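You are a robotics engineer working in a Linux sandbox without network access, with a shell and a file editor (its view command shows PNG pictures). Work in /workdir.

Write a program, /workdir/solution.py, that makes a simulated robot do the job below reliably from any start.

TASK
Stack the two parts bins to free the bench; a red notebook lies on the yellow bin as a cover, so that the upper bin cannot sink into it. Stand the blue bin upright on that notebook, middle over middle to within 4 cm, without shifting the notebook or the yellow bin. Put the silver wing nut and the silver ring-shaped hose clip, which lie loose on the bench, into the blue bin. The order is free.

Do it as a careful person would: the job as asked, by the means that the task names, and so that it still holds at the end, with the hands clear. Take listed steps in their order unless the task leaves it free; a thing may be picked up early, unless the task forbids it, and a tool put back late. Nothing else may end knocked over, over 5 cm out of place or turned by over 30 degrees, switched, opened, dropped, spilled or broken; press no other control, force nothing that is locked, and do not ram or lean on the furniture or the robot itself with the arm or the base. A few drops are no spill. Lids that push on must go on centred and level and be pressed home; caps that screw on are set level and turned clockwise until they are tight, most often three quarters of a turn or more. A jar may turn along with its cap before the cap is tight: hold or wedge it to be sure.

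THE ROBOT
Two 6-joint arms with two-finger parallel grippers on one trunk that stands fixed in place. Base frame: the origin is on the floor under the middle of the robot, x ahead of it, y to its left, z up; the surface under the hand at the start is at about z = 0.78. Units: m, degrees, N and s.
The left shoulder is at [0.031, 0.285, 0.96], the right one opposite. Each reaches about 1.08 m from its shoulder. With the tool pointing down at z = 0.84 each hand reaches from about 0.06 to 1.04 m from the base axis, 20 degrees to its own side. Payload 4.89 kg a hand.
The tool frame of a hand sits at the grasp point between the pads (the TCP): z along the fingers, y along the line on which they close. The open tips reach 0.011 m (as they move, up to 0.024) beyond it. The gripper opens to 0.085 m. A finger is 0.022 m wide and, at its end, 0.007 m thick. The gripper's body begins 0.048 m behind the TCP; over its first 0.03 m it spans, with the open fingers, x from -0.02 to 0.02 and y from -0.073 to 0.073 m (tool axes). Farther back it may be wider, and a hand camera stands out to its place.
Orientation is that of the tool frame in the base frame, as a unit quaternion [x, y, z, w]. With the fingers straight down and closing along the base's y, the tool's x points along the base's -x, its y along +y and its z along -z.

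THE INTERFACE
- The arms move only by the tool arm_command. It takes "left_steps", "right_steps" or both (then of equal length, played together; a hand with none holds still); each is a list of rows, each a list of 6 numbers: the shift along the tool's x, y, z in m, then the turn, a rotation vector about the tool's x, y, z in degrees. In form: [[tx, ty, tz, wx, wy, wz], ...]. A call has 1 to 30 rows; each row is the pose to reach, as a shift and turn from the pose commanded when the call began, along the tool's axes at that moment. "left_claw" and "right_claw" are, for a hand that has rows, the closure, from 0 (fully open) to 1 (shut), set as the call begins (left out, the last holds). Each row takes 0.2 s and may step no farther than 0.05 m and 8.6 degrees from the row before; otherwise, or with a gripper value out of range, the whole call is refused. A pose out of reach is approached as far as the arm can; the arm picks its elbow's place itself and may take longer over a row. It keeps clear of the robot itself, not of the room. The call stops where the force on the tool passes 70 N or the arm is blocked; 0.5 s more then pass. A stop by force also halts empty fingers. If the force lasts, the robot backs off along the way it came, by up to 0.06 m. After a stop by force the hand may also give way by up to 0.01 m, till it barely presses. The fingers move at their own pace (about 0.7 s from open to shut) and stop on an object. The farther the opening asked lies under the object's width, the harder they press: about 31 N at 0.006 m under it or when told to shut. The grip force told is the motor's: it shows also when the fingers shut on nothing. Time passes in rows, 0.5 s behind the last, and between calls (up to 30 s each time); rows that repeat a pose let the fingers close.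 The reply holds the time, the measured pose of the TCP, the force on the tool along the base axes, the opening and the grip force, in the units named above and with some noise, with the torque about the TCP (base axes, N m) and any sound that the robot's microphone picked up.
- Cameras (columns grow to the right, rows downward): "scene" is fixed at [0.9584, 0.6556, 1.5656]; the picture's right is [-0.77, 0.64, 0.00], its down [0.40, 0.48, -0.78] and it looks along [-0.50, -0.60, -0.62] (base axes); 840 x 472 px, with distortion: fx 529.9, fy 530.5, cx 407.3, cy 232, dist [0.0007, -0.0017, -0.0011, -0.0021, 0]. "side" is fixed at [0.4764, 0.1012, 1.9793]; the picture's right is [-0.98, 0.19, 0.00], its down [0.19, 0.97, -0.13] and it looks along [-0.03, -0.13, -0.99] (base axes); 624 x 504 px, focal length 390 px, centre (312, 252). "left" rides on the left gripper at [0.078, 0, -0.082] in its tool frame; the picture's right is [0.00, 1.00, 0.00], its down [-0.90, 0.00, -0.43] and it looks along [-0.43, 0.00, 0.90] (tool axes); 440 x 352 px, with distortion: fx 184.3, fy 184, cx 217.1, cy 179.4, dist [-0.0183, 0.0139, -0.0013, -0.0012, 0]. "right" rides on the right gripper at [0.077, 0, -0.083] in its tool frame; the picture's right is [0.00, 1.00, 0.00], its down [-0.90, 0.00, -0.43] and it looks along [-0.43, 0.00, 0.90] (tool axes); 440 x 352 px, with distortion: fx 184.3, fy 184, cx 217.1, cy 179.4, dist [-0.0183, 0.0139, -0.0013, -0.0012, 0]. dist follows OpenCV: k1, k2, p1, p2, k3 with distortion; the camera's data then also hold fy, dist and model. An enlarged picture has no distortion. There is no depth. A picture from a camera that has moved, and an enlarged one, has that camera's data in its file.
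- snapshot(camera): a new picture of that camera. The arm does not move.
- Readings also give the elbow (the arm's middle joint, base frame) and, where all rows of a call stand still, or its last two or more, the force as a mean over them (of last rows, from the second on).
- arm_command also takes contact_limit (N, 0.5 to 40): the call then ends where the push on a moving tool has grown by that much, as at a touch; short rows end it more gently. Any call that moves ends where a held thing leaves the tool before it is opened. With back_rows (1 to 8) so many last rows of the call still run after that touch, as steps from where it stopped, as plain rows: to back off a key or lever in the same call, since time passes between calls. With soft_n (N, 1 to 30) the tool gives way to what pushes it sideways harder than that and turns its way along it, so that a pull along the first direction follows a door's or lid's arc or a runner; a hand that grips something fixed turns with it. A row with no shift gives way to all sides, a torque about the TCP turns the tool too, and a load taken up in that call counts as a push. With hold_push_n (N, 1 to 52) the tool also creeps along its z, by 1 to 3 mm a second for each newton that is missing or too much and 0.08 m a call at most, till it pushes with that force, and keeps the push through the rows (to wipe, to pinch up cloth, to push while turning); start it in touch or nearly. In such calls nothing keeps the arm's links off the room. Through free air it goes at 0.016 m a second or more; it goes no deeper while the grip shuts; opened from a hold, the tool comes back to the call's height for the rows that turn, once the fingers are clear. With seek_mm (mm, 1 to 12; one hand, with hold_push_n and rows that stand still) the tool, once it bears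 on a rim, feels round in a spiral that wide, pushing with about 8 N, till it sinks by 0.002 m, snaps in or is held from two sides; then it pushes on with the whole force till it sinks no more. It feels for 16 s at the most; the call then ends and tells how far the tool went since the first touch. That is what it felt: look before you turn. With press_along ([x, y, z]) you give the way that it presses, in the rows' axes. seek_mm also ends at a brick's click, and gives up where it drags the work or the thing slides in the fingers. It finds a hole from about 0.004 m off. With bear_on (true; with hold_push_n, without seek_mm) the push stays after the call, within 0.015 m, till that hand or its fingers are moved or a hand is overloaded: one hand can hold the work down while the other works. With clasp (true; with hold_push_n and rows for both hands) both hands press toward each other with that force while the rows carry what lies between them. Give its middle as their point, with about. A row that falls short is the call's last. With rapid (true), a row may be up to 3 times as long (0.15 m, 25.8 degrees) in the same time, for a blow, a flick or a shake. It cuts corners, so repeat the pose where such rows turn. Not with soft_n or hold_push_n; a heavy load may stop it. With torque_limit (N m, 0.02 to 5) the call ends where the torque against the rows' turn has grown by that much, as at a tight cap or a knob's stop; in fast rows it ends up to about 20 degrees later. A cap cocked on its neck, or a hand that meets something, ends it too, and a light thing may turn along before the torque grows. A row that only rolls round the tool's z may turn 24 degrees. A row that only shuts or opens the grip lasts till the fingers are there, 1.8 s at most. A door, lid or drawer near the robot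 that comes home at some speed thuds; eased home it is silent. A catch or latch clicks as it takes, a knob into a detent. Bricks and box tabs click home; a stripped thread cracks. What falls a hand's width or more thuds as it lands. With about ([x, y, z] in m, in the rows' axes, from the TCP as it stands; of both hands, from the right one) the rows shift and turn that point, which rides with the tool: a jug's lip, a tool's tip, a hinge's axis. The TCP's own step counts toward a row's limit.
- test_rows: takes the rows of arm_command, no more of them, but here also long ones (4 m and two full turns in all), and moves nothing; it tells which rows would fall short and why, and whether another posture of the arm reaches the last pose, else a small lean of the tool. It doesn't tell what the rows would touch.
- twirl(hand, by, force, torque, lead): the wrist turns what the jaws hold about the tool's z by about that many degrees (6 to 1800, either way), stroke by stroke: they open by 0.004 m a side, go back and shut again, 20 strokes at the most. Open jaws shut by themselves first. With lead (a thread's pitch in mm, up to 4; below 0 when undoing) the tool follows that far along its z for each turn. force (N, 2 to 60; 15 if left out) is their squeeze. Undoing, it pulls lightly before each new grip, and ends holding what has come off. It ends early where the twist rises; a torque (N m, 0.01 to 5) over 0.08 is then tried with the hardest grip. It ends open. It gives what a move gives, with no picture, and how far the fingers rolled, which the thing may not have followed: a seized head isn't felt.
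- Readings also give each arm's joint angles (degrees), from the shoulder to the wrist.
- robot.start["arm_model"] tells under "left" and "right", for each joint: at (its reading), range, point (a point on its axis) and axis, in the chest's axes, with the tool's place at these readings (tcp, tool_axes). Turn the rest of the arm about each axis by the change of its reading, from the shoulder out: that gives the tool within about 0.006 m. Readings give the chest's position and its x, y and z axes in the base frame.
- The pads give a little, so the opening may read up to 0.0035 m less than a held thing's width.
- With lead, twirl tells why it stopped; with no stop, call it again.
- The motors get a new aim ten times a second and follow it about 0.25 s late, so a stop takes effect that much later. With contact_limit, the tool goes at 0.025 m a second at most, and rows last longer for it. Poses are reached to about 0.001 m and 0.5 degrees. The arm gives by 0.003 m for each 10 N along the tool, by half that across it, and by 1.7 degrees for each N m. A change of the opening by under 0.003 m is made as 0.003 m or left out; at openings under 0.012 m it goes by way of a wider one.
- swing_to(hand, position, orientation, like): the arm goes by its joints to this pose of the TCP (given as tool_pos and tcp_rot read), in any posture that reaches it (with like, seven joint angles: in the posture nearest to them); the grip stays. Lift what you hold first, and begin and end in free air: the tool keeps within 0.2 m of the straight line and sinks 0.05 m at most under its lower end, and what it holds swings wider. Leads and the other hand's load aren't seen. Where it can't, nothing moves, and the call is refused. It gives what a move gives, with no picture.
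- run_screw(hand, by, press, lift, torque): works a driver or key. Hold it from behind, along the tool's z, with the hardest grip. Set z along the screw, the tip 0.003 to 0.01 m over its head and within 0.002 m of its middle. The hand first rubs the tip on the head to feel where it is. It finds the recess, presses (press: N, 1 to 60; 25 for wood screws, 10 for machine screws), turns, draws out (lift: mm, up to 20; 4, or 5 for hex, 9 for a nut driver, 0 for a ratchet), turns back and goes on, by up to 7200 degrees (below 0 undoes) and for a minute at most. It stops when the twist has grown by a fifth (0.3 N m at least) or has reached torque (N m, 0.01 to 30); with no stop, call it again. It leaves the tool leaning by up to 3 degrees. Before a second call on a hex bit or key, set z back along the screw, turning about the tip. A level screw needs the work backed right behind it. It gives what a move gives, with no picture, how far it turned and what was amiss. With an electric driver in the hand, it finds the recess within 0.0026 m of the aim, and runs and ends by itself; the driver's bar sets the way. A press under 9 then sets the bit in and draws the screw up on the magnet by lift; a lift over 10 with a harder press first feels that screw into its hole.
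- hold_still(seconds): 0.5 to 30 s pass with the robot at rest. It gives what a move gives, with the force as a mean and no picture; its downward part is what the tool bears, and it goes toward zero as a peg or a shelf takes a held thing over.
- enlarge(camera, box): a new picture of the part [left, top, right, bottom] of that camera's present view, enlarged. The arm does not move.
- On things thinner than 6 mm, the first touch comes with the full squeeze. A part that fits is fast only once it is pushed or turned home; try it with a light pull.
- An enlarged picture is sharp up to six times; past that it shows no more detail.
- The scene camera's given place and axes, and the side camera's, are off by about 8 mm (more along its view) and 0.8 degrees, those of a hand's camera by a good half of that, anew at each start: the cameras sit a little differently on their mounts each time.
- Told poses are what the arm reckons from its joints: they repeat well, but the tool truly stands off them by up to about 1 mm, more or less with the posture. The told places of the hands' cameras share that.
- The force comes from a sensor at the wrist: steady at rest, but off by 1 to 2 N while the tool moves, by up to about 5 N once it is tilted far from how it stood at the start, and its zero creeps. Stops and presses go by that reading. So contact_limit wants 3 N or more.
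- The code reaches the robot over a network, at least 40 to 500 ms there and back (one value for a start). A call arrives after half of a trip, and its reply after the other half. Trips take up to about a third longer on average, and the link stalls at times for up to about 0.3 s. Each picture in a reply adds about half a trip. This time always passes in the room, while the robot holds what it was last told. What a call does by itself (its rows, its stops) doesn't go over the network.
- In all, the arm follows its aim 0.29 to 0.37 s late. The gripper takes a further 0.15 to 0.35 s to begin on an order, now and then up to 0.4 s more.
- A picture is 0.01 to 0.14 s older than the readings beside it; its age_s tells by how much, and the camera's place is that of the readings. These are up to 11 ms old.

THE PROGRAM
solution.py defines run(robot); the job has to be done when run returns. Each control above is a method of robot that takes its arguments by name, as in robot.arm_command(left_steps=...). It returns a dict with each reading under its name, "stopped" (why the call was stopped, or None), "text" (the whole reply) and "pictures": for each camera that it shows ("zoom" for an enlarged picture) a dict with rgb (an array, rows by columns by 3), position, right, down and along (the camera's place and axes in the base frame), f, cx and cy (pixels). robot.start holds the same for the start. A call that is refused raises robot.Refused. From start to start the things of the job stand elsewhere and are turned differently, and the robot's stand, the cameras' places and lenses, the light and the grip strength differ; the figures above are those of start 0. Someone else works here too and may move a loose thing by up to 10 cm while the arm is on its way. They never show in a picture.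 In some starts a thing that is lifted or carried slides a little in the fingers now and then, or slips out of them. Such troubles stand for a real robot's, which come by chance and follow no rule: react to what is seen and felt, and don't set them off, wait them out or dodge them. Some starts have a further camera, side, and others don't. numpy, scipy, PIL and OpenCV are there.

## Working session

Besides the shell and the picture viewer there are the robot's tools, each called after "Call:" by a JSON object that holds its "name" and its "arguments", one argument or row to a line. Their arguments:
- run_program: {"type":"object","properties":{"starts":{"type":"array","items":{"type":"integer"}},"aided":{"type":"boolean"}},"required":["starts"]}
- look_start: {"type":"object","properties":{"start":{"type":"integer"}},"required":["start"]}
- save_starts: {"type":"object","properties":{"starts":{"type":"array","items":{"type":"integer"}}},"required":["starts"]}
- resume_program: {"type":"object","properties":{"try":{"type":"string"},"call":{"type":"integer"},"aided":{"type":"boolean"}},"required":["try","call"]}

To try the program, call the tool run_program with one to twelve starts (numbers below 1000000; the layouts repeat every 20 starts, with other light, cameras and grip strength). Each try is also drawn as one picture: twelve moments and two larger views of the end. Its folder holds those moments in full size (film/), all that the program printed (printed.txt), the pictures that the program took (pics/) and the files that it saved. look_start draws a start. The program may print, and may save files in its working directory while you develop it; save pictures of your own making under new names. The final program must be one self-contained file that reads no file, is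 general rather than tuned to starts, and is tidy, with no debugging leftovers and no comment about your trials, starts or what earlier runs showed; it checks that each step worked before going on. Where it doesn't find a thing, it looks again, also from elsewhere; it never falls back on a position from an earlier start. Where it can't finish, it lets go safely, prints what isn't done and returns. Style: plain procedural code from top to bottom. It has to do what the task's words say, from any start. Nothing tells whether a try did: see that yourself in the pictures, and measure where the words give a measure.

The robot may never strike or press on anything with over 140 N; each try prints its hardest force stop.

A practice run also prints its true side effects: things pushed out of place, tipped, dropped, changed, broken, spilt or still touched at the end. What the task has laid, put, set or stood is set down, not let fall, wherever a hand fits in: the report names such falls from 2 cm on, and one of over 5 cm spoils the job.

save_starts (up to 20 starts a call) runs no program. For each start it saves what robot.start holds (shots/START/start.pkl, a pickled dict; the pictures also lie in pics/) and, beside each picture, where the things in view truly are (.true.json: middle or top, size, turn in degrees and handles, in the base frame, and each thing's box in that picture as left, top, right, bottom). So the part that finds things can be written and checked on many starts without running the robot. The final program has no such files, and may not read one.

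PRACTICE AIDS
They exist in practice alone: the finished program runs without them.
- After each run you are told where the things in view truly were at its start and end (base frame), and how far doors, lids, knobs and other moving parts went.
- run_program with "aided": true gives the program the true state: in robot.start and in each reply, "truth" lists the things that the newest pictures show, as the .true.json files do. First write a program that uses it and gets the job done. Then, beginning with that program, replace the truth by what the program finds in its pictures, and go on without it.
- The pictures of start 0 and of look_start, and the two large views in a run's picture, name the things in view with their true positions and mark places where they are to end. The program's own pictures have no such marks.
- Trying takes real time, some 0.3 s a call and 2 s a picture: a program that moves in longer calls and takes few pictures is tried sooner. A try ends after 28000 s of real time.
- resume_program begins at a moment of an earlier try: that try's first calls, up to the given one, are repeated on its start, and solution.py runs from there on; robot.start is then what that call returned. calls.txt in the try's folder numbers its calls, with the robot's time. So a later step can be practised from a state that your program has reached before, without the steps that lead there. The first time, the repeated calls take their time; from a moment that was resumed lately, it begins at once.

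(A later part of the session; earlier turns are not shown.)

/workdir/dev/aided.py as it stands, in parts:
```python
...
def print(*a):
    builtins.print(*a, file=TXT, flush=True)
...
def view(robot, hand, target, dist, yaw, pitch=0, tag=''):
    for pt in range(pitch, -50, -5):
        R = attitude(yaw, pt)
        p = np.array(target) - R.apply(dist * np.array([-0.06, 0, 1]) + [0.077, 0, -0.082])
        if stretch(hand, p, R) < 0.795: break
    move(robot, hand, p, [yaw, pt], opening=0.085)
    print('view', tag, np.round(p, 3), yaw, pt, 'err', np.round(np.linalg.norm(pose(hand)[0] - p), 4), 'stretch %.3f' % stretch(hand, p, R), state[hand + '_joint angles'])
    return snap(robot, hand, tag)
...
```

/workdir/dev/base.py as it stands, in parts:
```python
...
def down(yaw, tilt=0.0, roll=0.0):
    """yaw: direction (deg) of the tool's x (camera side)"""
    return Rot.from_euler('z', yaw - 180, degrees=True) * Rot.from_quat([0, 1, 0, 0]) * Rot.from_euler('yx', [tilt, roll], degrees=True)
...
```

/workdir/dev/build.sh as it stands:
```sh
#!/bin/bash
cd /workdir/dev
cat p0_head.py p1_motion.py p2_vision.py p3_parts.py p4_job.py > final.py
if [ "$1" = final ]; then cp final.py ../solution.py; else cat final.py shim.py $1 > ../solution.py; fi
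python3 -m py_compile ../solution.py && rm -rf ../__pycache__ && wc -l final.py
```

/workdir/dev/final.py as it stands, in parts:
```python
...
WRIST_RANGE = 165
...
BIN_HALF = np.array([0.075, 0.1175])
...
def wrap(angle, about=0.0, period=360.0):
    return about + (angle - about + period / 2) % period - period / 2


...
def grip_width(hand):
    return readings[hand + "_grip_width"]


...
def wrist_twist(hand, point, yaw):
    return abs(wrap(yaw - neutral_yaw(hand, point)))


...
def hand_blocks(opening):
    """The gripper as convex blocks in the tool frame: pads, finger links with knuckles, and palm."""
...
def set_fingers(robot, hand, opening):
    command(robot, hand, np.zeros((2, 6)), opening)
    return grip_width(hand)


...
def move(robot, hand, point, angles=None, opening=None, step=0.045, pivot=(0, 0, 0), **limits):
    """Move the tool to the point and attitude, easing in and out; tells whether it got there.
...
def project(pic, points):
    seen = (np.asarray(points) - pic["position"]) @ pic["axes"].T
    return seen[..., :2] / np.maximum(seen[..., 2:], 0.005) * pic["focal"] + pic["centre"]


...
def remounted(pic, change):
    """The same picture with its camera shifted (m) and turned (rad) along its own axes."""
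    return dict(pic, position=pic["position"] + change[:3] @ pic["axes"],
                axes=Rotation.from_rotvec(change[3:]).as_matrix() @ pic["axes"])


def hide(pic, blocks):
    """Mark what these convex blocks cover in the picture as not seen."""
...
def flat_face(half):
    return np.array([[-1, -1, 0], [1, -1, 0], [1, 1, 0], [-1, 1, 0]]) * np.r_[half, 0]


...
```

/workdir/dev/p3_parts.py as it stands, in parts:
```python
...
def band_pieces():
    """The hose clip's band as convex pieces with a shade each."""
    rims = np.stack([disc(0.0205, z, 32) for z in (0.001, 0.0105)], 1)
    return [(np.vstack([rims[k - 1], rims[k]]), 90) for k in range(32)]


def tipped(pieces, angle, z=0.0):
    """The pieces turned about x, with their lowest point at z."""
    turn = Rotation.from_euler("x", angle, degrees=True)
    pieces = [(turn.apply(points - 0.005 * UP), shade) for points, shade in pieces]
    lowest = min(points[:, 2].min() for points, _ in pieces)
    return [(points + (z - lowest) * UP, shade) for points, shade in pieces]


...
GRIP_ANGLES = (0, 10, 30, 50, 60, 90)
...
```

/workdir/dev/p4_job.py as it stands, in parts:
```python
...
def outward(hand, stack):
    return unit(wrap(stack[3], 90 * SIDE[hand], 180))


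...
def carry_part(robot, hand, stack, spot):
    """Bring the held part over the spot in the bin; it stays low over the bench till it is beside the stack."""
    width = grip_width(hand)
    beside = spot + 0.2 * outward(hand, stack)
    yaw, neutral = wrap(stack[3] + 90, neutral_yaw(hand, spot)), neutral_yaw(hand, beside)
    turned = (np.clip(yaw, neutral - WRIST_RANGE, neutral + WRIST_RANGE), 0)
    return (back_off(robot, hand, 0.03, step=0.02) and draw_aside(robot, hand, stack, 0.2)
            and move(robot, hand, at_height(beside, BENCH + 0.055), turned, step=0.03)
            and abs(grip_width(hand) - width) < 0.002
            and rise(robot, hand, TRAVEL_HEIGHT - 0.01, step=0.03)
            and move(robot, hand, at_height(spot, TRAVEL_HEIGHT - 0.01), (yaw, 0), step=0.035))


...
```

```bash
cd /workdir && python3 - <<'E'
import glob,re
n=0
for f in sorted(glob.glob('runs/*/log.txt')):
    L=open(f).read().split('\n')
    for i,l in enumerate(L):
        if 'left the tool' in l:
            n+=1
            m=re.findall(r'\[([^\]]*)\]',l)
            try: z=float(m[1].split()[2])
            except Exception: continue
            if z>0.85:
                nxt=[x.strip()[:70] for x in L[i:] if 'TRUTH' in x][:1]
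                print(f.split('/')[1],l[:7],'aim',m[0],'at',m[1],nxt)
print(n)
E
grep -n -E "TRUTH|lower_part|carry_part =|MOVE SH" runs/019_start26/log.txt | cut -c1-170 | head -20
```

```text
010_start2  131.5  aim 0.5468 0.163  0.8635 at 0.5463 0.1632 0.8635 ['159.0      TRUTH hose clip [0.536, 0.157, 0.786] -51.0 0']
010_start2  181.2  aim 0.5435 0.1657 0.8635 at 0.5438 0.1654 0.8633 ['209.0      TRUTH hose clip [0.659, 0.167, 0.786] 31.0 0']
010_start2  229.1  aim 0.656  0.1717 0.8637 at 0.6561 0.1724 0.8633 ['254.4      TRUTH hose clip [0.609, 0.166, 0.785] -79.0 175']
010_start5   36.3  aim  0.7474 -0.388   1.07   at  0.7475 -0.386   1.048  ['39.8    TRUTH bin of washers [0.689, -0.265, 0.842] 85.0 0']
010_start6   92.7  aim 0.7199 0.1422 1.088  at 0.72   0.1415 0.9087 ['98.6      TRUTH wing nut [0.834, 0.171, 0.788] -96.0 114']
010_start6  123.5  aim 0.8309 0.1783 1.098  at 0.8313 0.1778 1.0014 ['147.8      TRUTH wing nut [0.826, 0.177, 0.789] -86.0 90']
012_start5   39.2  aim  0.7472 -0.3884  0.972  at  0.7472 -0.3878  0.9578 []
015_start6  110.7  aim 0.7293 0.1433 1.088  at 0.7296 0.1432 0.9295 ['115.6      TRUTH wing nut [0.656, 0.156, 0.785] 2.0 114']
015_start6  183.4  aim 0.668  0.1423 1.088  at 0.6689 0.1418 0.9299 ['188.3      TRUTH hose clip [0.663, 0.141, 0.804] -75.0 92']
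015_start9  103.7  aim 0.5957 0.1983 1.088  at 0.5949 0.1986 0.9823 ['114.4      TRUTH wing nut [0.594, 0.198, 0.79] -173.0 0']
016_start6  211.2  aim 0.7288 0.1413 1.088  at 0.729  0.1409 1.0875 ['215.3      TRUTH wing nut [0.779, 0.252, 0.79] -148.0 0']
017_start16  151.3  aim 0.5969 0.1944 1.088  at 0.5963 0.1947 1.0139 ['161.9      TRUTH hose clip [0.562, 0.2, 0.786] 83.0 0']
017_start17  163.8  aim 0.6015 0.2436 1.088  at 0.6002 0.243  0.9171 ['174.0      TRUTH hose clip [0.599, 0.243, 0.786] -63.0 0']
019_start20   94.3  aim 0.6706 0.0424 1.088  at 0.6715 0.0732 1.0882 ['99.0      TRUTH wing nut [0.673, 0.125, 0.927] 179.0 0']
019_start22  164.0  aim  0.5851 -0.008   1.008  at  0.5848 -0.008   1.0124 ['174.0      TRUTH wing nut [0.584, -0.008, 0.931] -180.0 0']
019_start23  102.1  aim  0.6784 -0.0082  1.088  at  0.6781 -0.0084  1.0867 ['106.7      TRUTH wing nut [0.618, -0.006, 0.927] 55.0 114']
019_start26  113.9  aim  0.7245 -0.0561  0.934  at  0.7242 -0.0556  0.9847 ['119.6      TRUTH wing nut [0.658, -0.048, 0.931] 171.0 180']
019_start27  201.6  aim 0.7229 0.143  1.088  at 0.7233 0.1427 1.0148 ['206.2      TRUTH wing nut [0.723, 0.145, 0.79] 1.0 0']
019_start27  242.9  aim 0.7236 0.142  1.088  at 0.7234 0.1422 0.9106 ['289.8    TRUTH wing nut [0.721, -0.056, 1.071] -2.0 0']
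54
28:  53.5   MOVE SHORT right [ 0.6668 -0.1272  0.795 ] [ 0.6676 -0.1271  1.0061] stopped in row 4 (right hand): the force on the tool changed by as much as was asked; the
32:  64.7    TRUTH bin of washers [0.682, -0.055, 0.98] -90.0 0
52: 110.1   carry_part = True
53: 110.1   > lower_part left [  0.6825  -0.0562   0.918  270.4076] [ 0.7245 -0.0559  0.922 ]
54: 110.1    TRUTH wing nut [0.725, -0.055, 1.069] 1.0 10
57: 113.9    MOVE SHORT left [ 0.7245 -0.0561  0.934 ] [ 0.7242 -0.0556  0.9847] stopped in row 1 (left hand): the held thing left the tool; the commanded pose is now the
58: 113.9   lower_part = False
62: 119.6      TRUTH wing nut [0.658, -0.048, 0.931] 171.0 180
129: 276.4    MOVE SHORT right [ 1.0185 -0.4458  0.9139] [ 1.0186 -0.4518  1.0381] stopped in row 6 (right hand): the force on the tool passed its limit at 101 N (the rea
195: 439.7    MOVE SHORT right [ 1.0196 -0.4433  0.9139] [ 1.0201 -0.4503  1.0366] stopped in row 6 (right hand): the force on the tool passed its limit at 109 N (the rea
261: 597.0    MOVE SHORT right [ 1.0185 -0.4423  0.9139] [ 1.0177 -0.4489  1.0365] stopped in row 6 (right hand): the force on the tool passed its limit at 117 N (the rea
338: 767.4      TRUTH hose clip [0.686, 0.315, 0.786] -154.0 0
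403: 915.6    MOVE SHORT right [ 1.0175 -0.4457  0.9139] [ 1.0178 -0.4532  1.0375] stopped in row 6 (right hand): the force on the tool passed its limit at 84 N (the read
475:1075.7    MOVE SHORT right [ 1.02   -0.4435  0.9139] [ 1.02   -0.4495  1.0381] stopped in row 6 (right hand): the force on the tool passed its limit at 86 N (the read
545:1237.0    MOVE SHORT right [ 1.0202 -0.4438  0.9139] [ 1.02   -0.4494  1.0377] stopped in row 6 (right hand): the force on the tool passed its limit at 104 N (the rea
611:1395.4    MOVE SHORT right [ 1.0198 -0.4427  0.9139] [ 1.0194 -0.4483  1.0376] stopped in row 6 (right hand): the force on the tool passed its limit at 103 N (the rea
694:1575.6   carry_part = True
695:1575.6   > lower_part left [  0.6825  -0.0562   0.918  270.4076] [ 0.6625 -0.0563  0.922 ]
696:1575.6    TRUTH hose clip [0.659, -0.056, 1.071] -90.0 0
699:1581.2    MOVE SHORT left [ 0.6625 -0.0561  0.934 ] [ 0.6625 -0.056   0.9498] stopped in row 3 (left hand): the force on the tool changed by as much as was asked; the
```

```bash
cd /workdir/dev && python3 - <<'E'
s=open('p4_job.py').read()
s=s.replace('''    """Bring the held part over the spot in the bin; it stays low over the bench till it is beside the stack."""
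    width = grip_width(hand)
    beside = spot + 0.2 * outward(hand, stack)
''','''    """Bring the held part over the spot in the bin; it is lifted beside the stack, well away from the bench's edge."""
    width = grip_width(hand)
    beside = stack[:3] + [0.02, 0, 0] + 0.2 * outward(hand, stack)
''')
open('p4_job.py','w').write(s)
E
./build.sh; awk 'length>120{print FILENAME":"FNR": "length": "$0}' p0_head.py p1_motion.py p2_vision.py p3_parts.py p4_job.py; python3 -m pyflakes final.py 2>&1 | head
```

```text
1057 final.py
p1_motion.py:74: 128:     """Take an empty hand to the point over the top of everything, with the other hand out of the way; it feels its way down."""
p2_vision.py:39: 126:     """A hand camera's picture without distortion, with the corrected camera pose and a mask of what the hand leaves clear."""
p2_vision.py:49: 124:            "position": np.array(raw["position"], float), "axes": np.array([raw["right"], raw["down"], raw["along"]], float)}
p2_vision.py:56: 125:     return hide(remounted(pic, mount["change"]), [turn.apply(points) + position for points in hand_blocks(grip_width(hand))])
p2_vision.py:76: 123:     view = dict(views[0], position=np.mean([v["position"] for v in views], 0), axes=np.mean([v["axes"] for v in views], 0))
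p2_vision.py:96: 121:         change = least_squares(lambda c: np.r_[weight * ((project(remounted(view, c), points) - found) * normals).sum(1),
p2_vision.py:117: 130:     return [np.array([[ax, ay, 0], [bx, by, 0], [bx, by, z], [ax, ay, z]]) for ax, ay, bx, by, z in walls] + [flat_face(BIN_HALF)]
p3_parts.py:40: 123: STANDING_CLIP = {"name": "hose clip", "pieces": tipped(band_pieces(), 90, 0.005), "yaws": range(0, 180, 10), "size": 0.045,
p3_parts.py:60: 121:     """The edges that a camera in the picture's place would see if aimed at the point, at `scale` pixels to the metre."""
p3_parts.py:130: 122:     """The part with a score that also asks for both of its ends to show, for plain ground round it, and for no colour."""
p3_parts.py:147: 123:     """The parts of these lies that may be within reach of the point: a rough search, then a fine fit of what is promising.
p4_job.py:122: 125:     if not (move(robot, hand, start, (place[3] + yaw, 0), contact_limit=5) and 0.0015 < set_fingers(robot, hand, 0) < 0.006):
p4_job.py:139: 122:     """Stand the blue bin on the notebook, unless it is there as expected; gives its place once it is seen to be right."""
p4_job.py:232: 122:             if wrist_twist(hand, place[:3], yaw) > WRIST_RANGE - 15 or any(abs(wrap(yaw - bad)) < 25 for bad in bad_yaws):
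p4_job.py:234: 125:             poorness, opening = (np.interp(abs(wrap(angle, 0, 180)), GRIP_ANGLES, lie[key]) for key in ("costs", "openings"))
python3.13: No module named pyflakes
```

```bash
cd /workdir/dev && python3 - <<'E'
def rep(f,*pairs):
    s=open(f).read()
    for a,b in pairs:
        assert s.count(a)==1,(f,a)
        s=s.replace(a,b)
    open(f,'w').write(s)
rep('p1_motion.py',('''"""Take an empty hand to the point over the top of everything, with the other hand out of the way; it feels its way down."""''',
 '''"""Take an empty hand over the top of everything and feel its way down to the point; the other hand makes room."""'''))
rep('p2_vision.py',
('''"""A hand camera's picture without distortion, with the corrected camera pose and a mask of what the hand leaves clear."""''',
 '''"""A hand camera's picture without distortion, with the corrected camera pose and a mask of what is in clear view."""'''.replace("and a mask of what is in clear view","and a mask of the clear view")),
('''           "position": np.array(raw["position"], float), "axes": np.array([raw["right"], raw["down"], raw["along"]], float)}''',
 '''           "position": np.array(raw["position"], float),
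           "axes": np.array([raw["right"], raw["down"], raw["along"]], float)}'''),
('''    return hide(remounted(pic, mount["change"]), [turn.apply(points) + position for points in hand_blocks(grip_width(hand))])''',
 '''    gripper = [turn.apply(points) + position for points in hand_blocks(grip_width(hand))]
    return hide(remounted(pic, mount["change"]), gripper)'''),
('''    view = dict(views[0], position=np.mean([v["position"] for v in views], 0), axes=np.mean([v["axes"] for v in views], 0))''',
 '''    view = dict(views[0], **{key: np.mean([v[key] for v in views], 0) for key in ("position", "axes")})'''),
('''        change = least_squares(lambda c: np.r_[weight * ((project(remounted(view, c), points) - found) * normals).sum(1),
                                               1.5 * c / spread], change, loss="soft_l1", x_scale=spread).x
''','''
        def misses(guess):
            return weight * ((project(remounted(view, guess), points) - found) * normals).sum(1)

        change = least_squares(lambda c: np.r_[misses(c), 1.5 * c / spread], change, loss="soft_l1", x_scale=spread).x
'''),
('''    return [np.array([[ax, ay, 0], [bx, by, 0], [bx, by, z], [ax, ay, z]]) for ax, ay, bx, by, z in walls] + [flat_face(BIN_HALF)]''',
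 '''    faces = [np.array([[ax, ay, 0], [bx, by, 0], [bx, by, z], [ax, ay, z]]) for ax, ay, bx, by, z in walls]
    return faces + [flat_face(BIN_HALF)]'''))
rep('p3_parts.py',
('''STANDING_CLIP = {"name": "hose clip", "pieces": tipped(band_pieces(), 90, 0.005), "yaws": range(0, 180, 10), "size": 0.045,
                 "crisp": 0.0,''','''STANDING_CLIP = {"name": "hose clip", "pieces": tipped(band_pieces(), 90, 0.005), "yaws": range(0, 180, 10),
                 "size": 0.045, "crisp": 0.0,'''),
('''"""The edges that a camera in the picture's place would see if aimed at the point, at `scale` pixels to the metre."""''',
 '''"""The edges that the picture's camera would see if aimed at the point, at `scale` pixels to the metre."""'''),
('''"""The part with a score that also asks for both of its ends to show, for plain ground round it, and for no colour."""''',
 '''"""The part with a score that also asks for both its ends to show, for plain ground round it and for no colour."""'''),
('''"""The parts of these lies that may be within reach of the point: a rough search, then a fine fit of what is promising.''',
 '''"""The parts of these lies that may be within reach of the point: a rough search, then a fine fit of its finds.'''))
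rep('p4_job.py',
('''    if not (move(robot, hand, start, (place[3] + yaw, 0), contact_limit=5) and 0.0015 < set_fingers(robot, hand, 0) < 0.006):''',
 '''    astride = move(robot, hand, start, (place[3] + yaw, 0), contact_limit=5)
    if not (astride and 0.0015 < set_fingers(robot, hand, 0) < 0.006):'''),
('''"""Stand the blue bin on the notebook, unless it is there as expected; gives its place once it is seen to be right."""''',
 '''"""Stand the blue bin on the notebook, unless it is there as expected; gives its place once that is seen right."""'''),
('''            if wrist_twist(hand, place[:3], yaw) > WRIST_RANGE - 15 or any(abs(wrap(yaw - bad)) < 25 for bad in bad_yaws):
                continue
            poorness, opening = (np.interp(abs(wrap(angle, 0, 180)), GRIP_ANGLES, lie[key]) for key in ("costs", "openings"))
''','''            failed_before = any(abs(wrap(yaw - bad)) < 25 for bad in bad_yaws)
            if failed_before or wrist_twist(hand, place[:3], yaw) > WRIST_RANGE - 15:
                continue
            skew = abs(wrap(angle, 0, 180))
            poorness, opening = np.interp(skew, GRIP_ANGLES, lie["costs"]), np.interp(skew, GRIP_ANGLES, lie["openings"])
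'''.replace('''poorness, opening = np.interp(skew, GRIP_ANGLES, lie["costs"]), np.interp(skew, GRIP_ANGLES, lie["openings"])''','''poorness, opening = (np.interp(skew, GRIP_ANGLES, lie[key]) for key in ("costs", "openings"))''')))
E
./build.sh; awk 'length>120{print FILENAME":"FNR": "length": "$0}' final.py
python3 - <<'E'
import ast,re
src=open('/workdir/dev/final.py').read(); t=ast.parse(src)
names=[n.name for n in t.body if isinstance(n,ast.FunctionDef)]+[x.id for n in t.body if isinstance(n,ast.Assign) for tt in n.targets for x in ast.walk(tt) if isinstance(x,ast.Name)]
for n in names:
    if len(re.findall(r'\b'+n+r'\b',src))<2: print('unused',n)
for f in [n for n in ast.walk(t) if isinstance(n,ast.FunctionDef)]:
    used={x.id for x in ast.walk(f) if isinstance(x,ast.Name) and isinstance(x.ctx,ast.Load)}
    st={x.id for x in ast.walk(f) if isinstance(x,ast.Name) and isinstance(x.ctx,ast.Store)}|{a.arg for a in f.args.args}
    if st-used-{'_'}: print(f.name,st-used-{'_'})
E
sed -n '/^# The ways a part/,/^FAINT/p' final.py
```

```text
1066 final.py
unused run
# The ways a part can lie.  For a grip whose closing line is GRIP_ANGLES off the part's x, "costs" tell how poor it is
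# and "openings" how wide the fingers come down; a sound grip closes to within "widths", with its tips at "tips".
GRIP_ANGLES = (0, 10, 30, 50, 60, 90)
UPRIGHT_NUT = {"name": "wing nut", "pieces": nut_pieces(), "yaws": range(0, 180, 15), "size": 0.024,
               "crisp": 0.0, "widths": (0.011, 0.0145), "tips": 0.0015,
               "costs": (6, 7, 10, 6, 2.5, 0), "openings": (0.058, 0.058, 0.056, 0.048, 0.04, 0.034)}
INVERTED_NUT = dict(UPRIGHT_NUT, pieces=tipped(nut_pieces(), 180))
FALLEN_NUT = {"name": "wing nut", "pieces": tipped(nut_pieces(), 114), "yaws": range(0, 360, 15), "size": 0.024,
              "crisp": 0.0, "widths": (0.014, 0.02), "tips": -0.0005,
              "costs": (8, 9, 10, 6, 3, 0), "openings": (0.058, 0.058, 0.058, 0.055, 0.05, 0.044)}
SIDELONG_NUT = dict(FALLEN_NUT, pieces=tipped(nut_pieces(), 90), tips=0.0005)
FLAT_CLIP = {"name": "hose clip", "pieces": band_pieces(), "yaws": (0,), "size": 0.028,
             "crisp": 0.8, "widths": (0.038, 0.045), "tips": 0.0015,
             "costs": (0, 0.2, 0.8, 3, 6, 3), "openings": (0.066, 0.066, 0.066, 0.072, 0.076, 0.074)}
STANDING_CLIP = {"name": "hose clip", "pieces": tipped(band_pieces(), 90, 0.005), "yaws": range(0, 180, 10),
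                 "size": 0.045, "crisp": 0.0, "widths": (0.038, 0.052), "tips": 0.003,
                 "costs": (0, 1.5, 7, 10, 10, 8), "openings": (0.072, 0.072, 0.072, 0.066, 0.06, 0.04)}
LIES = (UPRIGHT_NUT, FALLEN_NUT, SIDELONG_NUT, INVERTED_NUT, FLAT_CLIP, STANDING_CLIP)
FAINT, LIKELY, SURE = 0.3, 0.37, 0.43
```

```bash
cd /workdir/dev && python3 - <<'E'
s=open('p3_parts.py').read()
s=s.replace('''# The ways a part can lie.  For a grip whose closing line is GRIP_ANGLES off the part's x, "costs" tell how poor it is
# and "openings" how wide the fingers come down; a sound grip closes to within "widths", with its tips at "tips".
''','''# The ways a part can lie.  "pieces", "yaws", "size" and "crisp" serve to find it.  For a grip whose closing line is
# GRIP_ANGLES off the part's x, "costs" tell how poor it is and "openings" how wide the fingers come down; a sound grip
# closes to within "widths", with the finger tips at the height "tips".
''')
open('p3_parts.py','w').write(s)
E
./build.sh
```

```text
1067 final.py
```

Call:
{"name": "run_program", "arguments": {
  "starts": [43,44,45,46,47,48,49,50,57,61,62,65],
  "aided": true
}}

```text
start 43: the program ran to its end; ended at 349 s after 151 calls; force stops 0; side effects: none; picture: runs/022_start43/film.png
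truly, at the start (base frame, m): bin of washers middle [0.658, -0.415, 0.842], turned -42.0 degrees; notebook middle [0.63, 0.0, 0.911], turned -90.0 degrees; wing nut middle [0.557, 0.114, 0.79], turned 36.0 degrees; hose clip middle [0.658, 0.361, 0.786], turned 57.0 degrees
truly, at the end (base frame, m): bin of washers middle [0.636, 0.001, 0.98], turned -90.0 degrees; notebook middle [0.63, 0.0, 0.911], turned -90.0 degrees; wing nut middle [0.678, 0.0, 0.931], turned 180.0 degrees; hose clip middle [0.612, -0.001, 0.928], turned 101.0 degrees
truly, parts that move: clamp lever turns from 0 (shut) to 75 (open) degrees: 0 at the start, 0 to 0 on the way, 0 at the end; front hold-down finger turns from 0 (shut) to 80 (open) degrees: 0 at the start, 0 to 0 on the way, 0 at the end; black star knob turns from 0 (shut) to 270 (open) degrees: 0 at the start, 0 to 0 on the way, 0 at the end; brass thumb screw turns from 0 (shut) to 360 (open) degrees: 0 at the start, 0 to 0 on the way, 0 at the end; front probe tip slides from 0 (shut) to 4 (open) mm: 3.2 at the start, 3.2 to 3.2 on the way, 3.2 at the end
Done: the blue bin stands on the notebook, with the wing nut and the hose clip in it.

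start 44: the program ran to its end; ended at 210 s after 96 calls; force stops 0; side effects: none; picture: runs/022_start44/film.png
truly, at the start (base frame, m): bin of washers middle [0.697, -0.234, 0.842], turned -116.0 degrees; notebook middle [0.63, 0.05, 0.911], turned -90.0 degrees; wing nut middle [0.661, 0.451, 0.79], turned 137.0 degrees; hose clip middle [0.566, 0.363, 0.786], turned 23.0 degrees; washer middle [0.609, -0.19, 0.785], turned -53.0 degrees; washer middle [0.599, -0.212, 0.785], turned 115.0 degrees; washer middle [0.622, -0.163, 0.785], turned 74.0 degrees; washer middle [0.587, -0.235, 0.785], turned -10.0 degrees; washer middle [0.632, -0.141, 0.785], turned -129.0 degrees; washer middle [0.633, -0.185, 0.785], turned 41.0 degrees; washer middle [0.623, -0.21, 0.785], turned 34.0 degrees; washer middle [0.612, -0.233, 0.785], turned -146.0 degrees; washer middle [0.646, -0.162, 0.785], turned -166.0 degrees; washer middle [0.647, -0.205, 0.785], turned -179.0 degrees; washer middle [0.658, -0.183, 0.785], turned -63.0 degrees; washer middle [0.615, -0.257, 0.785], turned 10.0 degrees
truly, at the end (base frame, m): bin of washers middle [0.635, 0.048, 0.98], turned -90.0 degrees; notebook middle [0.63, 0.05, 0.911], turned -90.0 degrees; wing nut middle [0.678, 0.048, 0.931], turned -180.0 degrees; hose clip middle [0.622, 0.046, 0.928], turned 73.0 degrees; bottle cap middle [0.82, 0.46, 1.0], turned -60.0 degrees
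truly, parts that move: clamp lever turns from 0 (shut) to 75 (open) degrees: 0 at the start, 0 to 0 on the way, 0 at the end; black star knob turns from 0 (shut) to 270 (open) degrees: 0 at the start, 0 to 0 on the way, 0 at the end; front probe tip slides from 0 (shut) to 4 (open) mm: 3.2 at the start, 3.2 to 3.2 on the way, 3.2 at the end; front hold-down finger turns from 0 (shut) to 80 (open) degrees: 0 at the start, 0 to 0 on the way, 0 at the end; left probe tip slides from 0 (shut) to 4 (open) mm: 3 at the start, 3 to 3 on the way, 3 at the end
Done: the blue bin stands on the notebook, with the wing nut and the hose clip in it.

start 45: the program ran to its end; ended at 188 s after 82 calls; force stops 0; side effects: none; picture: runs/022_start45/film.png
truly, at the start (base frame, m): bin of washers middle [0.717, -0.317, 0.842], turned 100.0 degrees; notebook middle [0.68, 0.0, 0.911], turned -90.0 degrees; wing nut middle [0.561, 0.152, 0.79], turned -33.0 degrees; hose clip middle [0.641, 0.279, 0.786], turned 80.0 degrees; bolt middle [0.601, 0.039, 0.793], turned -90.0 degrees; bolt middle [0.623, 0.039, 0.793], turned -90.0 degrees
truly, at the end (base frame, m): bin of washers middle [0.687, -0.003, 0.98], turned 90.0 degrees; notebook middle [0.68, 0.0, 0.911], turned -90.0 degrees; wing nut middle [0.649, -0.003, 0.931], turned -180.0 degrees; hose clip middle [0.707, -0.003, 0.928], turned -91.0 degrees
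truly, parts that move: clamp lever turns from 0 (shut) to 75 (open) degrees: 0 at the start, 0 to 0 on the way, 0 at the end; black star knob turns from 0 (shut) to 270 (open) degrees: 0 at the start, 0 to 0 on the way, 0 at the end; front hold-down finger turns from 0 (shut) to 80 (open) degrees: 0 at the start, 0 to 0 on the way, 0 at the end; front probe tip slides from 0 (shut) to 4 (open) mm: 3.2 at the start, 3.2 to 3.2 on the way, 3.2 at the end
Done: the blue bin stands on the notebook, with the wing nut and the hose clip in it.

start 46: the program ran to its end; ended at 370 s after 151 calls; force stops 0; side effects: none; picture: runs/022_start46/film.png
truly, at the start (base frame, m): bin of washers middle [0.649, -0.537, 0.842], turned -98.0 degrees; notebook middle [0.68, -0.05, 0.911], turned -90.0 degrees; wing nut middle [0.539, 0.094, 0.79], turned -100.0 degrees; hose clip middle [0.682, 0.342, 0.786], turned -139.0 degrees; bolt middle [0.579, -0.011, 0.793], turned 90.0 degrees; bolt middle [0.601, -0.011, 0.793], turned -90.0 degrees; bolt middle [0.623, -0.011, 0.793], turned -90.0 degrees; bolt middle [0.601, -0.071, 0.793], turned -90.0 degrees; bin of fixture bolts middle [0.68, -0.05, 0.842], turned -90.0 degrees; bolt middle [0.623, -0.071, 0.793], turned 90.0 degrees; washer middle [0.559, -0.469, 0.785], turned -111.0 degrees; washer middle [0.578, -0.484, 0.785], turned -148.0 degrees; washer middle [0.556, -0.493, 0.785], turned 92.0 degrees
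truly, at the end (base frame, m): bin of washers middle [0.682, -0.051, 0.98], turned -90.0 degrees; notebook middle [0.68, -0.05, 0.911], turned -90.0 degrees; wing nut middle [0.724, -0.051, 0.931], turned 0.0 degrees; hose clip middle [0.658, -0.05, 0.929], turned -108.0 degrees
truly, parts that move: clamp lever turns from 0 (shut) to 75 (open) degrees: 0 at the start, 0 to 0 on the way, 0 at the end; front hold-down finger turns from 0 (shut) to 80 (open) degrees: 0 at the start, 0 to 0 on the way, 0 at the end; black star knob turns from 0 (shut) to 270 (open) degrees: 0 at the start, 0 to 0 on the way, 0 at the end; front probe tip slides from 0 (shut) to 4 (open) mm: 3.2 at the start, 3.2 to 3.2 on the way, 3.2 at the end; brass thumb screw turns from 0 (shut) to 360 (open) degrees: 0 at the start, 0 to 0 on the way, 0 at the end
Done: the blue bin stands on the notebook, with the wing nut and the hose clip in it.

start 47: the program ran to its end; ended at 242 s after 98 calls; force stops 0; side effects: none; picture: runs/022_start47/film.png
truly, at the start (base frame, m): bin of washers middle [0.643, -0.515, 0.842], turned -57.0 degrees; notebook middle [0.68, -0.05, 0.911], turned -90.0 degrees; wing nut middle [0.729, 0.051, 0.79], turned -2.0 degrees; hose clip middle [0.546, 0.383, 0.786], turned -93.0 degrees
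truly, at the end (base frame, m): bin of washers middle [0.691, -0.048, 0.98], turned -90.0 degrees; notebook middle [0.68, -0.05, 0.911], turned -90.0 degrees; wing nut middle [0.734, -0.049, 0.931], turned -2.0 degrees; hose clip middle [0.668, -0.049, 0.929], turned -88.0 degrees
truly, parts that move: clamp lever turns from 0 (shut) to 75 (open) degrees: 0 at the start, 0 to 0 on the way, 0 at the end; front hold-down finger turns from 0 (shut) to 80 (open) degrees: 0 at the start, 0 to 0 on the way, 0 at the end; brass thumb screw turns from 0 (shut) to 360 (open) degrees: 0 at the start, 0 to 0 on the way, 0 at the end; black star knob turns from 0 (shut) to 270 (open) degrees: 0 at the start, 0 to 0 on the way, 0 at the end
Done: the blue bin stands on the notebook, with the wing nut and the hose clip in it.

start 48: the program ran to its end; ended at 204 s after 92 calls; force stops 0; side effects: none; picture: runs/022_start48/film.png
truly, at the start (base frame, m): bin of washers middle [0.544, -0.51, 0.842], turned -122.0 degrees; notebook middle [0.58, 0.0, 0.911], turned -90.0 degrees; wing nut middle [0.651, 0.393, 0.79], turned -72.0 degrees; hose clip middle [0.503, 0.384, 0.786], turned -21.0 degrees; bin of fixture bolts middle [0.58, 0.0, 0.842], turned -90.0 degrees; bolt middle [0.48, 0.039, 0.793], turned 90.0 degrees; bolt middle [0.631, 0.039, 0.793], turned 90.0 degrees; bolt middle [0.479, -0.021, 0.793], turned 90.0 degrees
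truly, at the end (base frame, m): bin of washers middle [0.578, -0.001, 0.98], turned -90.0 degrees; notebook middle [0.58, 0.0, 0.911], turned -90.0 degrees; wing nut middle [0.619, -0.002, 0.931], turned 0.0 degrees; hose clip middle [0.554, -0.002, 0.929], turned -90.0 degrees; clamp lever middle [0.824, -0.445, 0.954], turned to 0.0 degrees (shut 0.0, open 75.0)
truly, parts that move: clamp lever turns from 0 (shut) to 75 (open) degrees: 0 at the start, 0 to 0 on the way, 0 at the end; front hold-down finger turns from 0 (shut) to 80 (open) degrees: 0 at the start, 0 to 0 on the way, 0 at the end; front probe tip slides from 0 (shut) to 4 (open) mm: 3.2 at the start, 3.2 to 3.2 on the way, 3.2 at the end; black star knob turns from 0 (shut) to 270 (open) degrees: 0 at the start, 0 to 0 on the way, 0 at the end
Done: the blue bin stands on the notebook, with the wing nut and the hose clip in it.

start 49: the program ran to its end; ended at 191 s after 80 calls; force stops 0; side effects: none; picture: runs/022_start49/film.png
truly, at the start (base frame, m): bin of washers middle [0.561, -0.42, 0.842], turned 154.0 degrees; notebook middle [0.63, 0.0, 0.911], turned -90.0 degrees; wing nut middle [0.471, 0.273, 0.79], turned -82.0 degrees; hose clip middle [0.582, 0.342, 0.786], turned 50.0 degrees; bolt middle [0.529, 0.039, 0.793], turned 90.0 degrees; bolt middle [0.551, 0.039, 0.793], turned -90.0 degrees
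truly, at the end (base frame, m): bin of washers middle [0.63, 0.0, 0.98], turned 89.0 degrees; notebook middle [0.63, 0.0, 0.911], turned -90.0 degrees; wing nut middle [0.588, 0.002, 0.931], turned 179.0 degrees; hose clip middle [0.645, 0.001, 0.928], turned -103.0 degrees
truly, parts that move: clamp lever turns from 0 (shut) to 75 (open) degrees: 0 at the start, 0 to 0 on the way, 0 at the end
Done: the blue bin stands on the notebook, with the wing nut and the hose clip in it.

start 50: the program ran to its end; ended at 256 s after 100 calls; force stops 0; side effects: none; picture: runs/022_start50/film.png
truly, at the start (base frame, m): bin of washers middle [0.598, -0.501, 0.842], turned 70.0 degrees; notebook middle [0.63, 0.0, 0.911], turned -90.0 degrees; wing nut middle [0.567, 0.246, 0.79], turned 66.0 degrees; hose clip middle [0.655, 0.234, 0.786], turned 144.0 degrees; clamp lever middle [0.874, -0.445, 0.954], turned to 0.0 degrees (shut 0.0, open 75.0); brass thumb screw middle [0.886, -0.452, 0.921], turned to 0.0 degrees (shut 0.0, open 360.0); front hold-down finger middle [0.946, -0.47, 1.019], turned to 0.0 degrees (shut 0.0, open 80.0); black star knob middle [0.919, -0.426, 0.96], turned to 0.0 degrees (shut 0.0, open 270.0); washer middle [0.677, -0.471, 0.785], turned -165.0 degrees; washer middle [0.65, -0.525, 0.785], turned 6.0 degrees; washer middle [0.683, -0.495, 0.785], turned 39.0 degrees; washer middle [0.674, -0.518, 0.785], turned -141.0 degrees; washer middle [0.642, -0.548, 0.785], turned 123.0 degrees; washer middle [0.707, -0.49, 0.785], turned 175.0 degrees; washer middle [0.698, -0.514, 0.785], turned -59.0 degrees; washer middle [0.666, -0.544, 0.785], turned -134.0 degrees
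truly, at the end (base frame, m): bin of washers middle [0.626, -0.002, 0.98], turned 90.0 degrees; notebook middle [0.63, 0.0, 0.911], turned -90.0 degrees; wing nut middle [0.585, -0.001, 0.931], turned -162.0 degrees; hose clip middle [0.643, -0.001, 0.928], turned -91.0 degrees
truly, parts that move: clamp lever turns from 0 (shut) to 75 (open) degrees: 0 at the start, 0 to 0 on the way, 0 at the end; brass thumb screw turns from 0 (shut) to 360 (open) degrees: 0 at the start, 0 to 0 on the way, 0 at the end; front hold-down finger turns from 0 (shut) to 80 (open) degrees: 0 at the start, 0 to 0 on the way, 0 at the end; black star knob turns from 0 (shut) to 270 (open) degrees: 0 at the start, 0 to 0 on the way, 0 at the end
Done: the blue bin stands on the notebook, with the wing nut and the hose clip in it.

start 57: the program ran to its end; ended at 186 s after 81 calls; force stops 0; side effects: none; picture: runs/022_start57/film.png
truly, at the start (base frame, m): bin of washers middle [0.607, -0.325, 0.842], turned 68.0 degrees; notebook middle [0.58, 0.05, 0.911], turned -90.0 degrees; wing nut middle [0.425, 0.364, 0.79], turned 59.0 degrees; hose clip middle [0.557, 0.326, 0.786], turned 7.0 degrees; bin of fixture bolts middle [0.58, 0.05, 0.842], turned -90.0 degrees; clamp lever middle [0.824, -0.395, 0.954], turned to 0.0 degrees (shut 0.0, open 75.0); bolt middle [0.479, 0.029, 0.793], turned 90.0 degrees; washer middle [0.687, -0.297, 0.785], turned -167.0 degrees; bolt middle [0.501, 0.029, 0.793], turned -90.0 degrees; washer middle [0.659, -0.351, 0.785], turned 5.0 degrees; washer middle [0.692, -0.321, 0.785], turned 38.0 degrees; black star knob middle [0.869, -0.376, 0.96], turned to 0.0 degrees (shut 0.0, open 270.0); washer middle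 [0.682, -0.344, 0.785], turned -143.0 degrees; washer middle [0.649, -0.373, 0.785], turned 121.0 degrees; bolt middle [0.479, 0.089, 0.793], turned 90.0 degrees; bolt middle [0.501, 0.089, 0.793], turned -90.0 degrees
truly, at the end (base frame, m): bin of washers middle [0.575, 0.048, 0.98], turned 90.0 degrees; notebook middle [0.58, 0.05, 0.911], turned -90.0 degrees; wing nut middle [0.536, 0.047, 0.931], turned 179.0 degrees; hose clip middle [0.594, 0.047, 0.928], turned -88.0 degrees; bottle cap middle [0.85, 0.502, 1.0], turned -60.0 degrees
truly, parts that move: clamp lever turns from 0 (shut) to 75 (open) degrees: 0 at the start, 0 to 0 on the way, 0 at the end; black star knob turns from 0 (shut) to 270 (open) degrees: 0 at the start, 0 to 0 on the way, 0 at the end; front hold-down finger turns from 0 (shut) to 80 (open) degrees: 0 at the start, 0 to 0 on the way, 0 at the end; front probe tip slides from 0 (shut) to 4 (open) mm: 3.2 at the start, 3.2 to 3.2 on the way, 3.2 at the end; brass thumb screw turns from 0 (shut) to 360 (open) degrees: 0 at the start, 0 to 0 on the way, 0 at the end
Done: the blue bin stands on the notebook, with the wing nut and the hose clip in it.

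start 61: the program ran to its end; ended at 246 s after 93 calls; force stops 0; side effects: none; picture: runs/022_start61/film.png
truly, at the start (base frame, m): bin of washers middle [0.646, -0.259, 0.842], turned -11.0 degrees; notebook middle [0.63, 0.05, 0.911], turned -90.0 degrees; wing nut middle [0.588, 0.175, 0.79], turned 85.0 degrees; hose clip middle [0.61, 0.308, 0.786], turned 121.0 degrees; bolt middle [0.551, 0.089, 0.793], turned -90.0 degrees; bolt middle [0.53, 0.089, 0.793], turned 90.0 degrees
truly, at the end (base frame, m): bin of washers middle [0.633, 0.049, 0.98], turned -90.0 degrees; notebook middle [0.63, 0.05, 0.911], turned -90.0 degrees; wing nut middle [0.669, 0.049, 0.931], turned -180.0 degrees; hose clip middle [0.62, 0.047, 0.928], turned 72.0 degrees
truly, parts that move: clamp lever turns from 0 (shut) to 75 (open) degrees: 0 at the start, 0 to 0 on the way, 0 at the end; black star knob turns from 0 (shut) to 270 (open) degrees: 0 at the start, 0 to 0 on the way, 0 at the end; front hold-down finger turns from 0 (shut) to 80 (open) degrees: 0 at the start, 0 to 0 on the way, 0 at the end; front probe tip slides from 0 (shut) to 4 (open) mm: 3.2 at the start, 3.2 to 3.2 on the way, 3.2 at the end; brass thumb screw turns from 0 (shut) to 360 (open) degrees: 0 at the start, 0 to 0 on the way, 0 at the end
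Done: the blue bin stands on the notebook, with the wing nut and the hose clip in it.

start 62: the program ran to its end; ended at 243 s after 102 calls; force stops 0; side effects: none; picture: runs/022_start62/film.png
truly, at the start (base frame, m): bin of washers middle [0.595, -0.472, 0.842], turned 59.0 degrees; notebook middle [0.63, 0.0, 0.911], turned -90.0 degrees; wing nut middle [0.614, 0.11, 0.79], turned 15.0 degrees; hose clip middle [0.534, 0.15, 0.786], turned -57.0 degrees; bin of fixture bolts middle [0.63, 0.0, 0.842], turned -90.0 degrees; bolt middle [0.551, 0.039, 0.793], turned -90.0 degrees; bolt middle [0.573, 0.039, 0.793], turned -90.0 degrees; bolt middle [0.529, 0.039, 0.793], turned 90.0 degrees; bolt middle [0.551, -0.021, 0.793], turned -90.0 degrees; bolt middle [0.529, -0.021, 0.793], turned 90.0 degrees
truly, at the end (base frame, m): bin of washers middle [0.623, -0.003, 0.98], turned 90.0 degrees; notebook middle [0.63, 0.0, 0.911], turned -90.0 degrees; wing nut middle [0.579, -0.004, 0.931], turned -180.0 degrees; hose clip middle [0.639, -0.001, 0.928], turned -116.0 degrees
truly, parts that move: clamp lever turns from 0 (shut) to 75 (open) degrees: 0 at the start, 0 to 0 on the way, 0 at the end; front hold-down finger turns from 0 (shut) to 80 (open) degrees: 0 at the start, 0 to 0 on the way, 0 at the end; brass thumb screw turns from 0 (shut) to 360 (open) degrees: 0 at the start, 0 to 0 on the way, 0 at the end; black star knob turns from 0 (shut) to 270 (open) degrees: 0 at the start, 0 to 0 on the way, 0 at the end
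Done: the blue bin stands on the notebook, with the wing nut and the hose clip in it.

start 65: the program ran to its end; ended at 341 s after 167 calls; force stops 0; side effects: wing nut was let fall 2 cm into its place; picture: runs/022_start65/film.png
truly, at the start (base frame, m): bin of washers middle [0.717, -0.317, 0.842], turned 100.0 degrees; notebook middle [0.68, 0.0, 0.911], turned -90.0 degrees; wing nut middle [0.561, 0.152, 0.79], turned -33.0 degrees; hose clip middle [0.641, 0.279, 0.786], turned 80.0 degrees; bolt middle [0.601, 0.039, 0.793], turned -90.0 degrees; bolt middle [0.623, 0.039, 0.793], turned -90.0 degrees; bin of fixture bolts middle [0.68, 0.0, 0.842], turned -90.0 degrees; bolt middle [0.601, -0.021, 0.793], turned -90.0 degrees; bolt middle [0.709, 0.039, 0.793], turned -90.0 degrees; bolt middle [0.623, -0.021, 0.793], turned 90.0 degrees
truly, at the end (base frame, m): bin of washers middle [0.676, -0.002, 0.98], turned 90.0 degrees; notebook middle [0.68, 0.0, 0.911], turned -90.0 degrees; wing nut middle [0.645, 0.19, 0.791], turned 90.0 degrees; hose clip middle [0.693, -0.002, 0.928], turned -92.0 degrees
truly, parts that move: clamp lever turns from 0 (shut) to 75 (open) degrees: 0 at the start, 0 to 0 on the way, 0 at the end; black star knob turns from 0 (shut) to 270 (open) degrees: 0 at the start, 0 to 0 on the way, 0 at the end; front probe tip slides from 0 (shut) to 4 (open) mm: 3.2 at the start, 3.2 to 3.2 on the way, 3.2 at the end; brass thumb screw turns from 0 (shut) to 360 (open) degrees: 0 at the start, 0 to 0 on the way, 0 at the end; front hold-down finger turns from 0 (shut) to 80 (open) degrees: 0 at the start, 0 to 0 on the way, 0 at the end
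Not done: the wing nut has not been seen lying in the blue bin.
```

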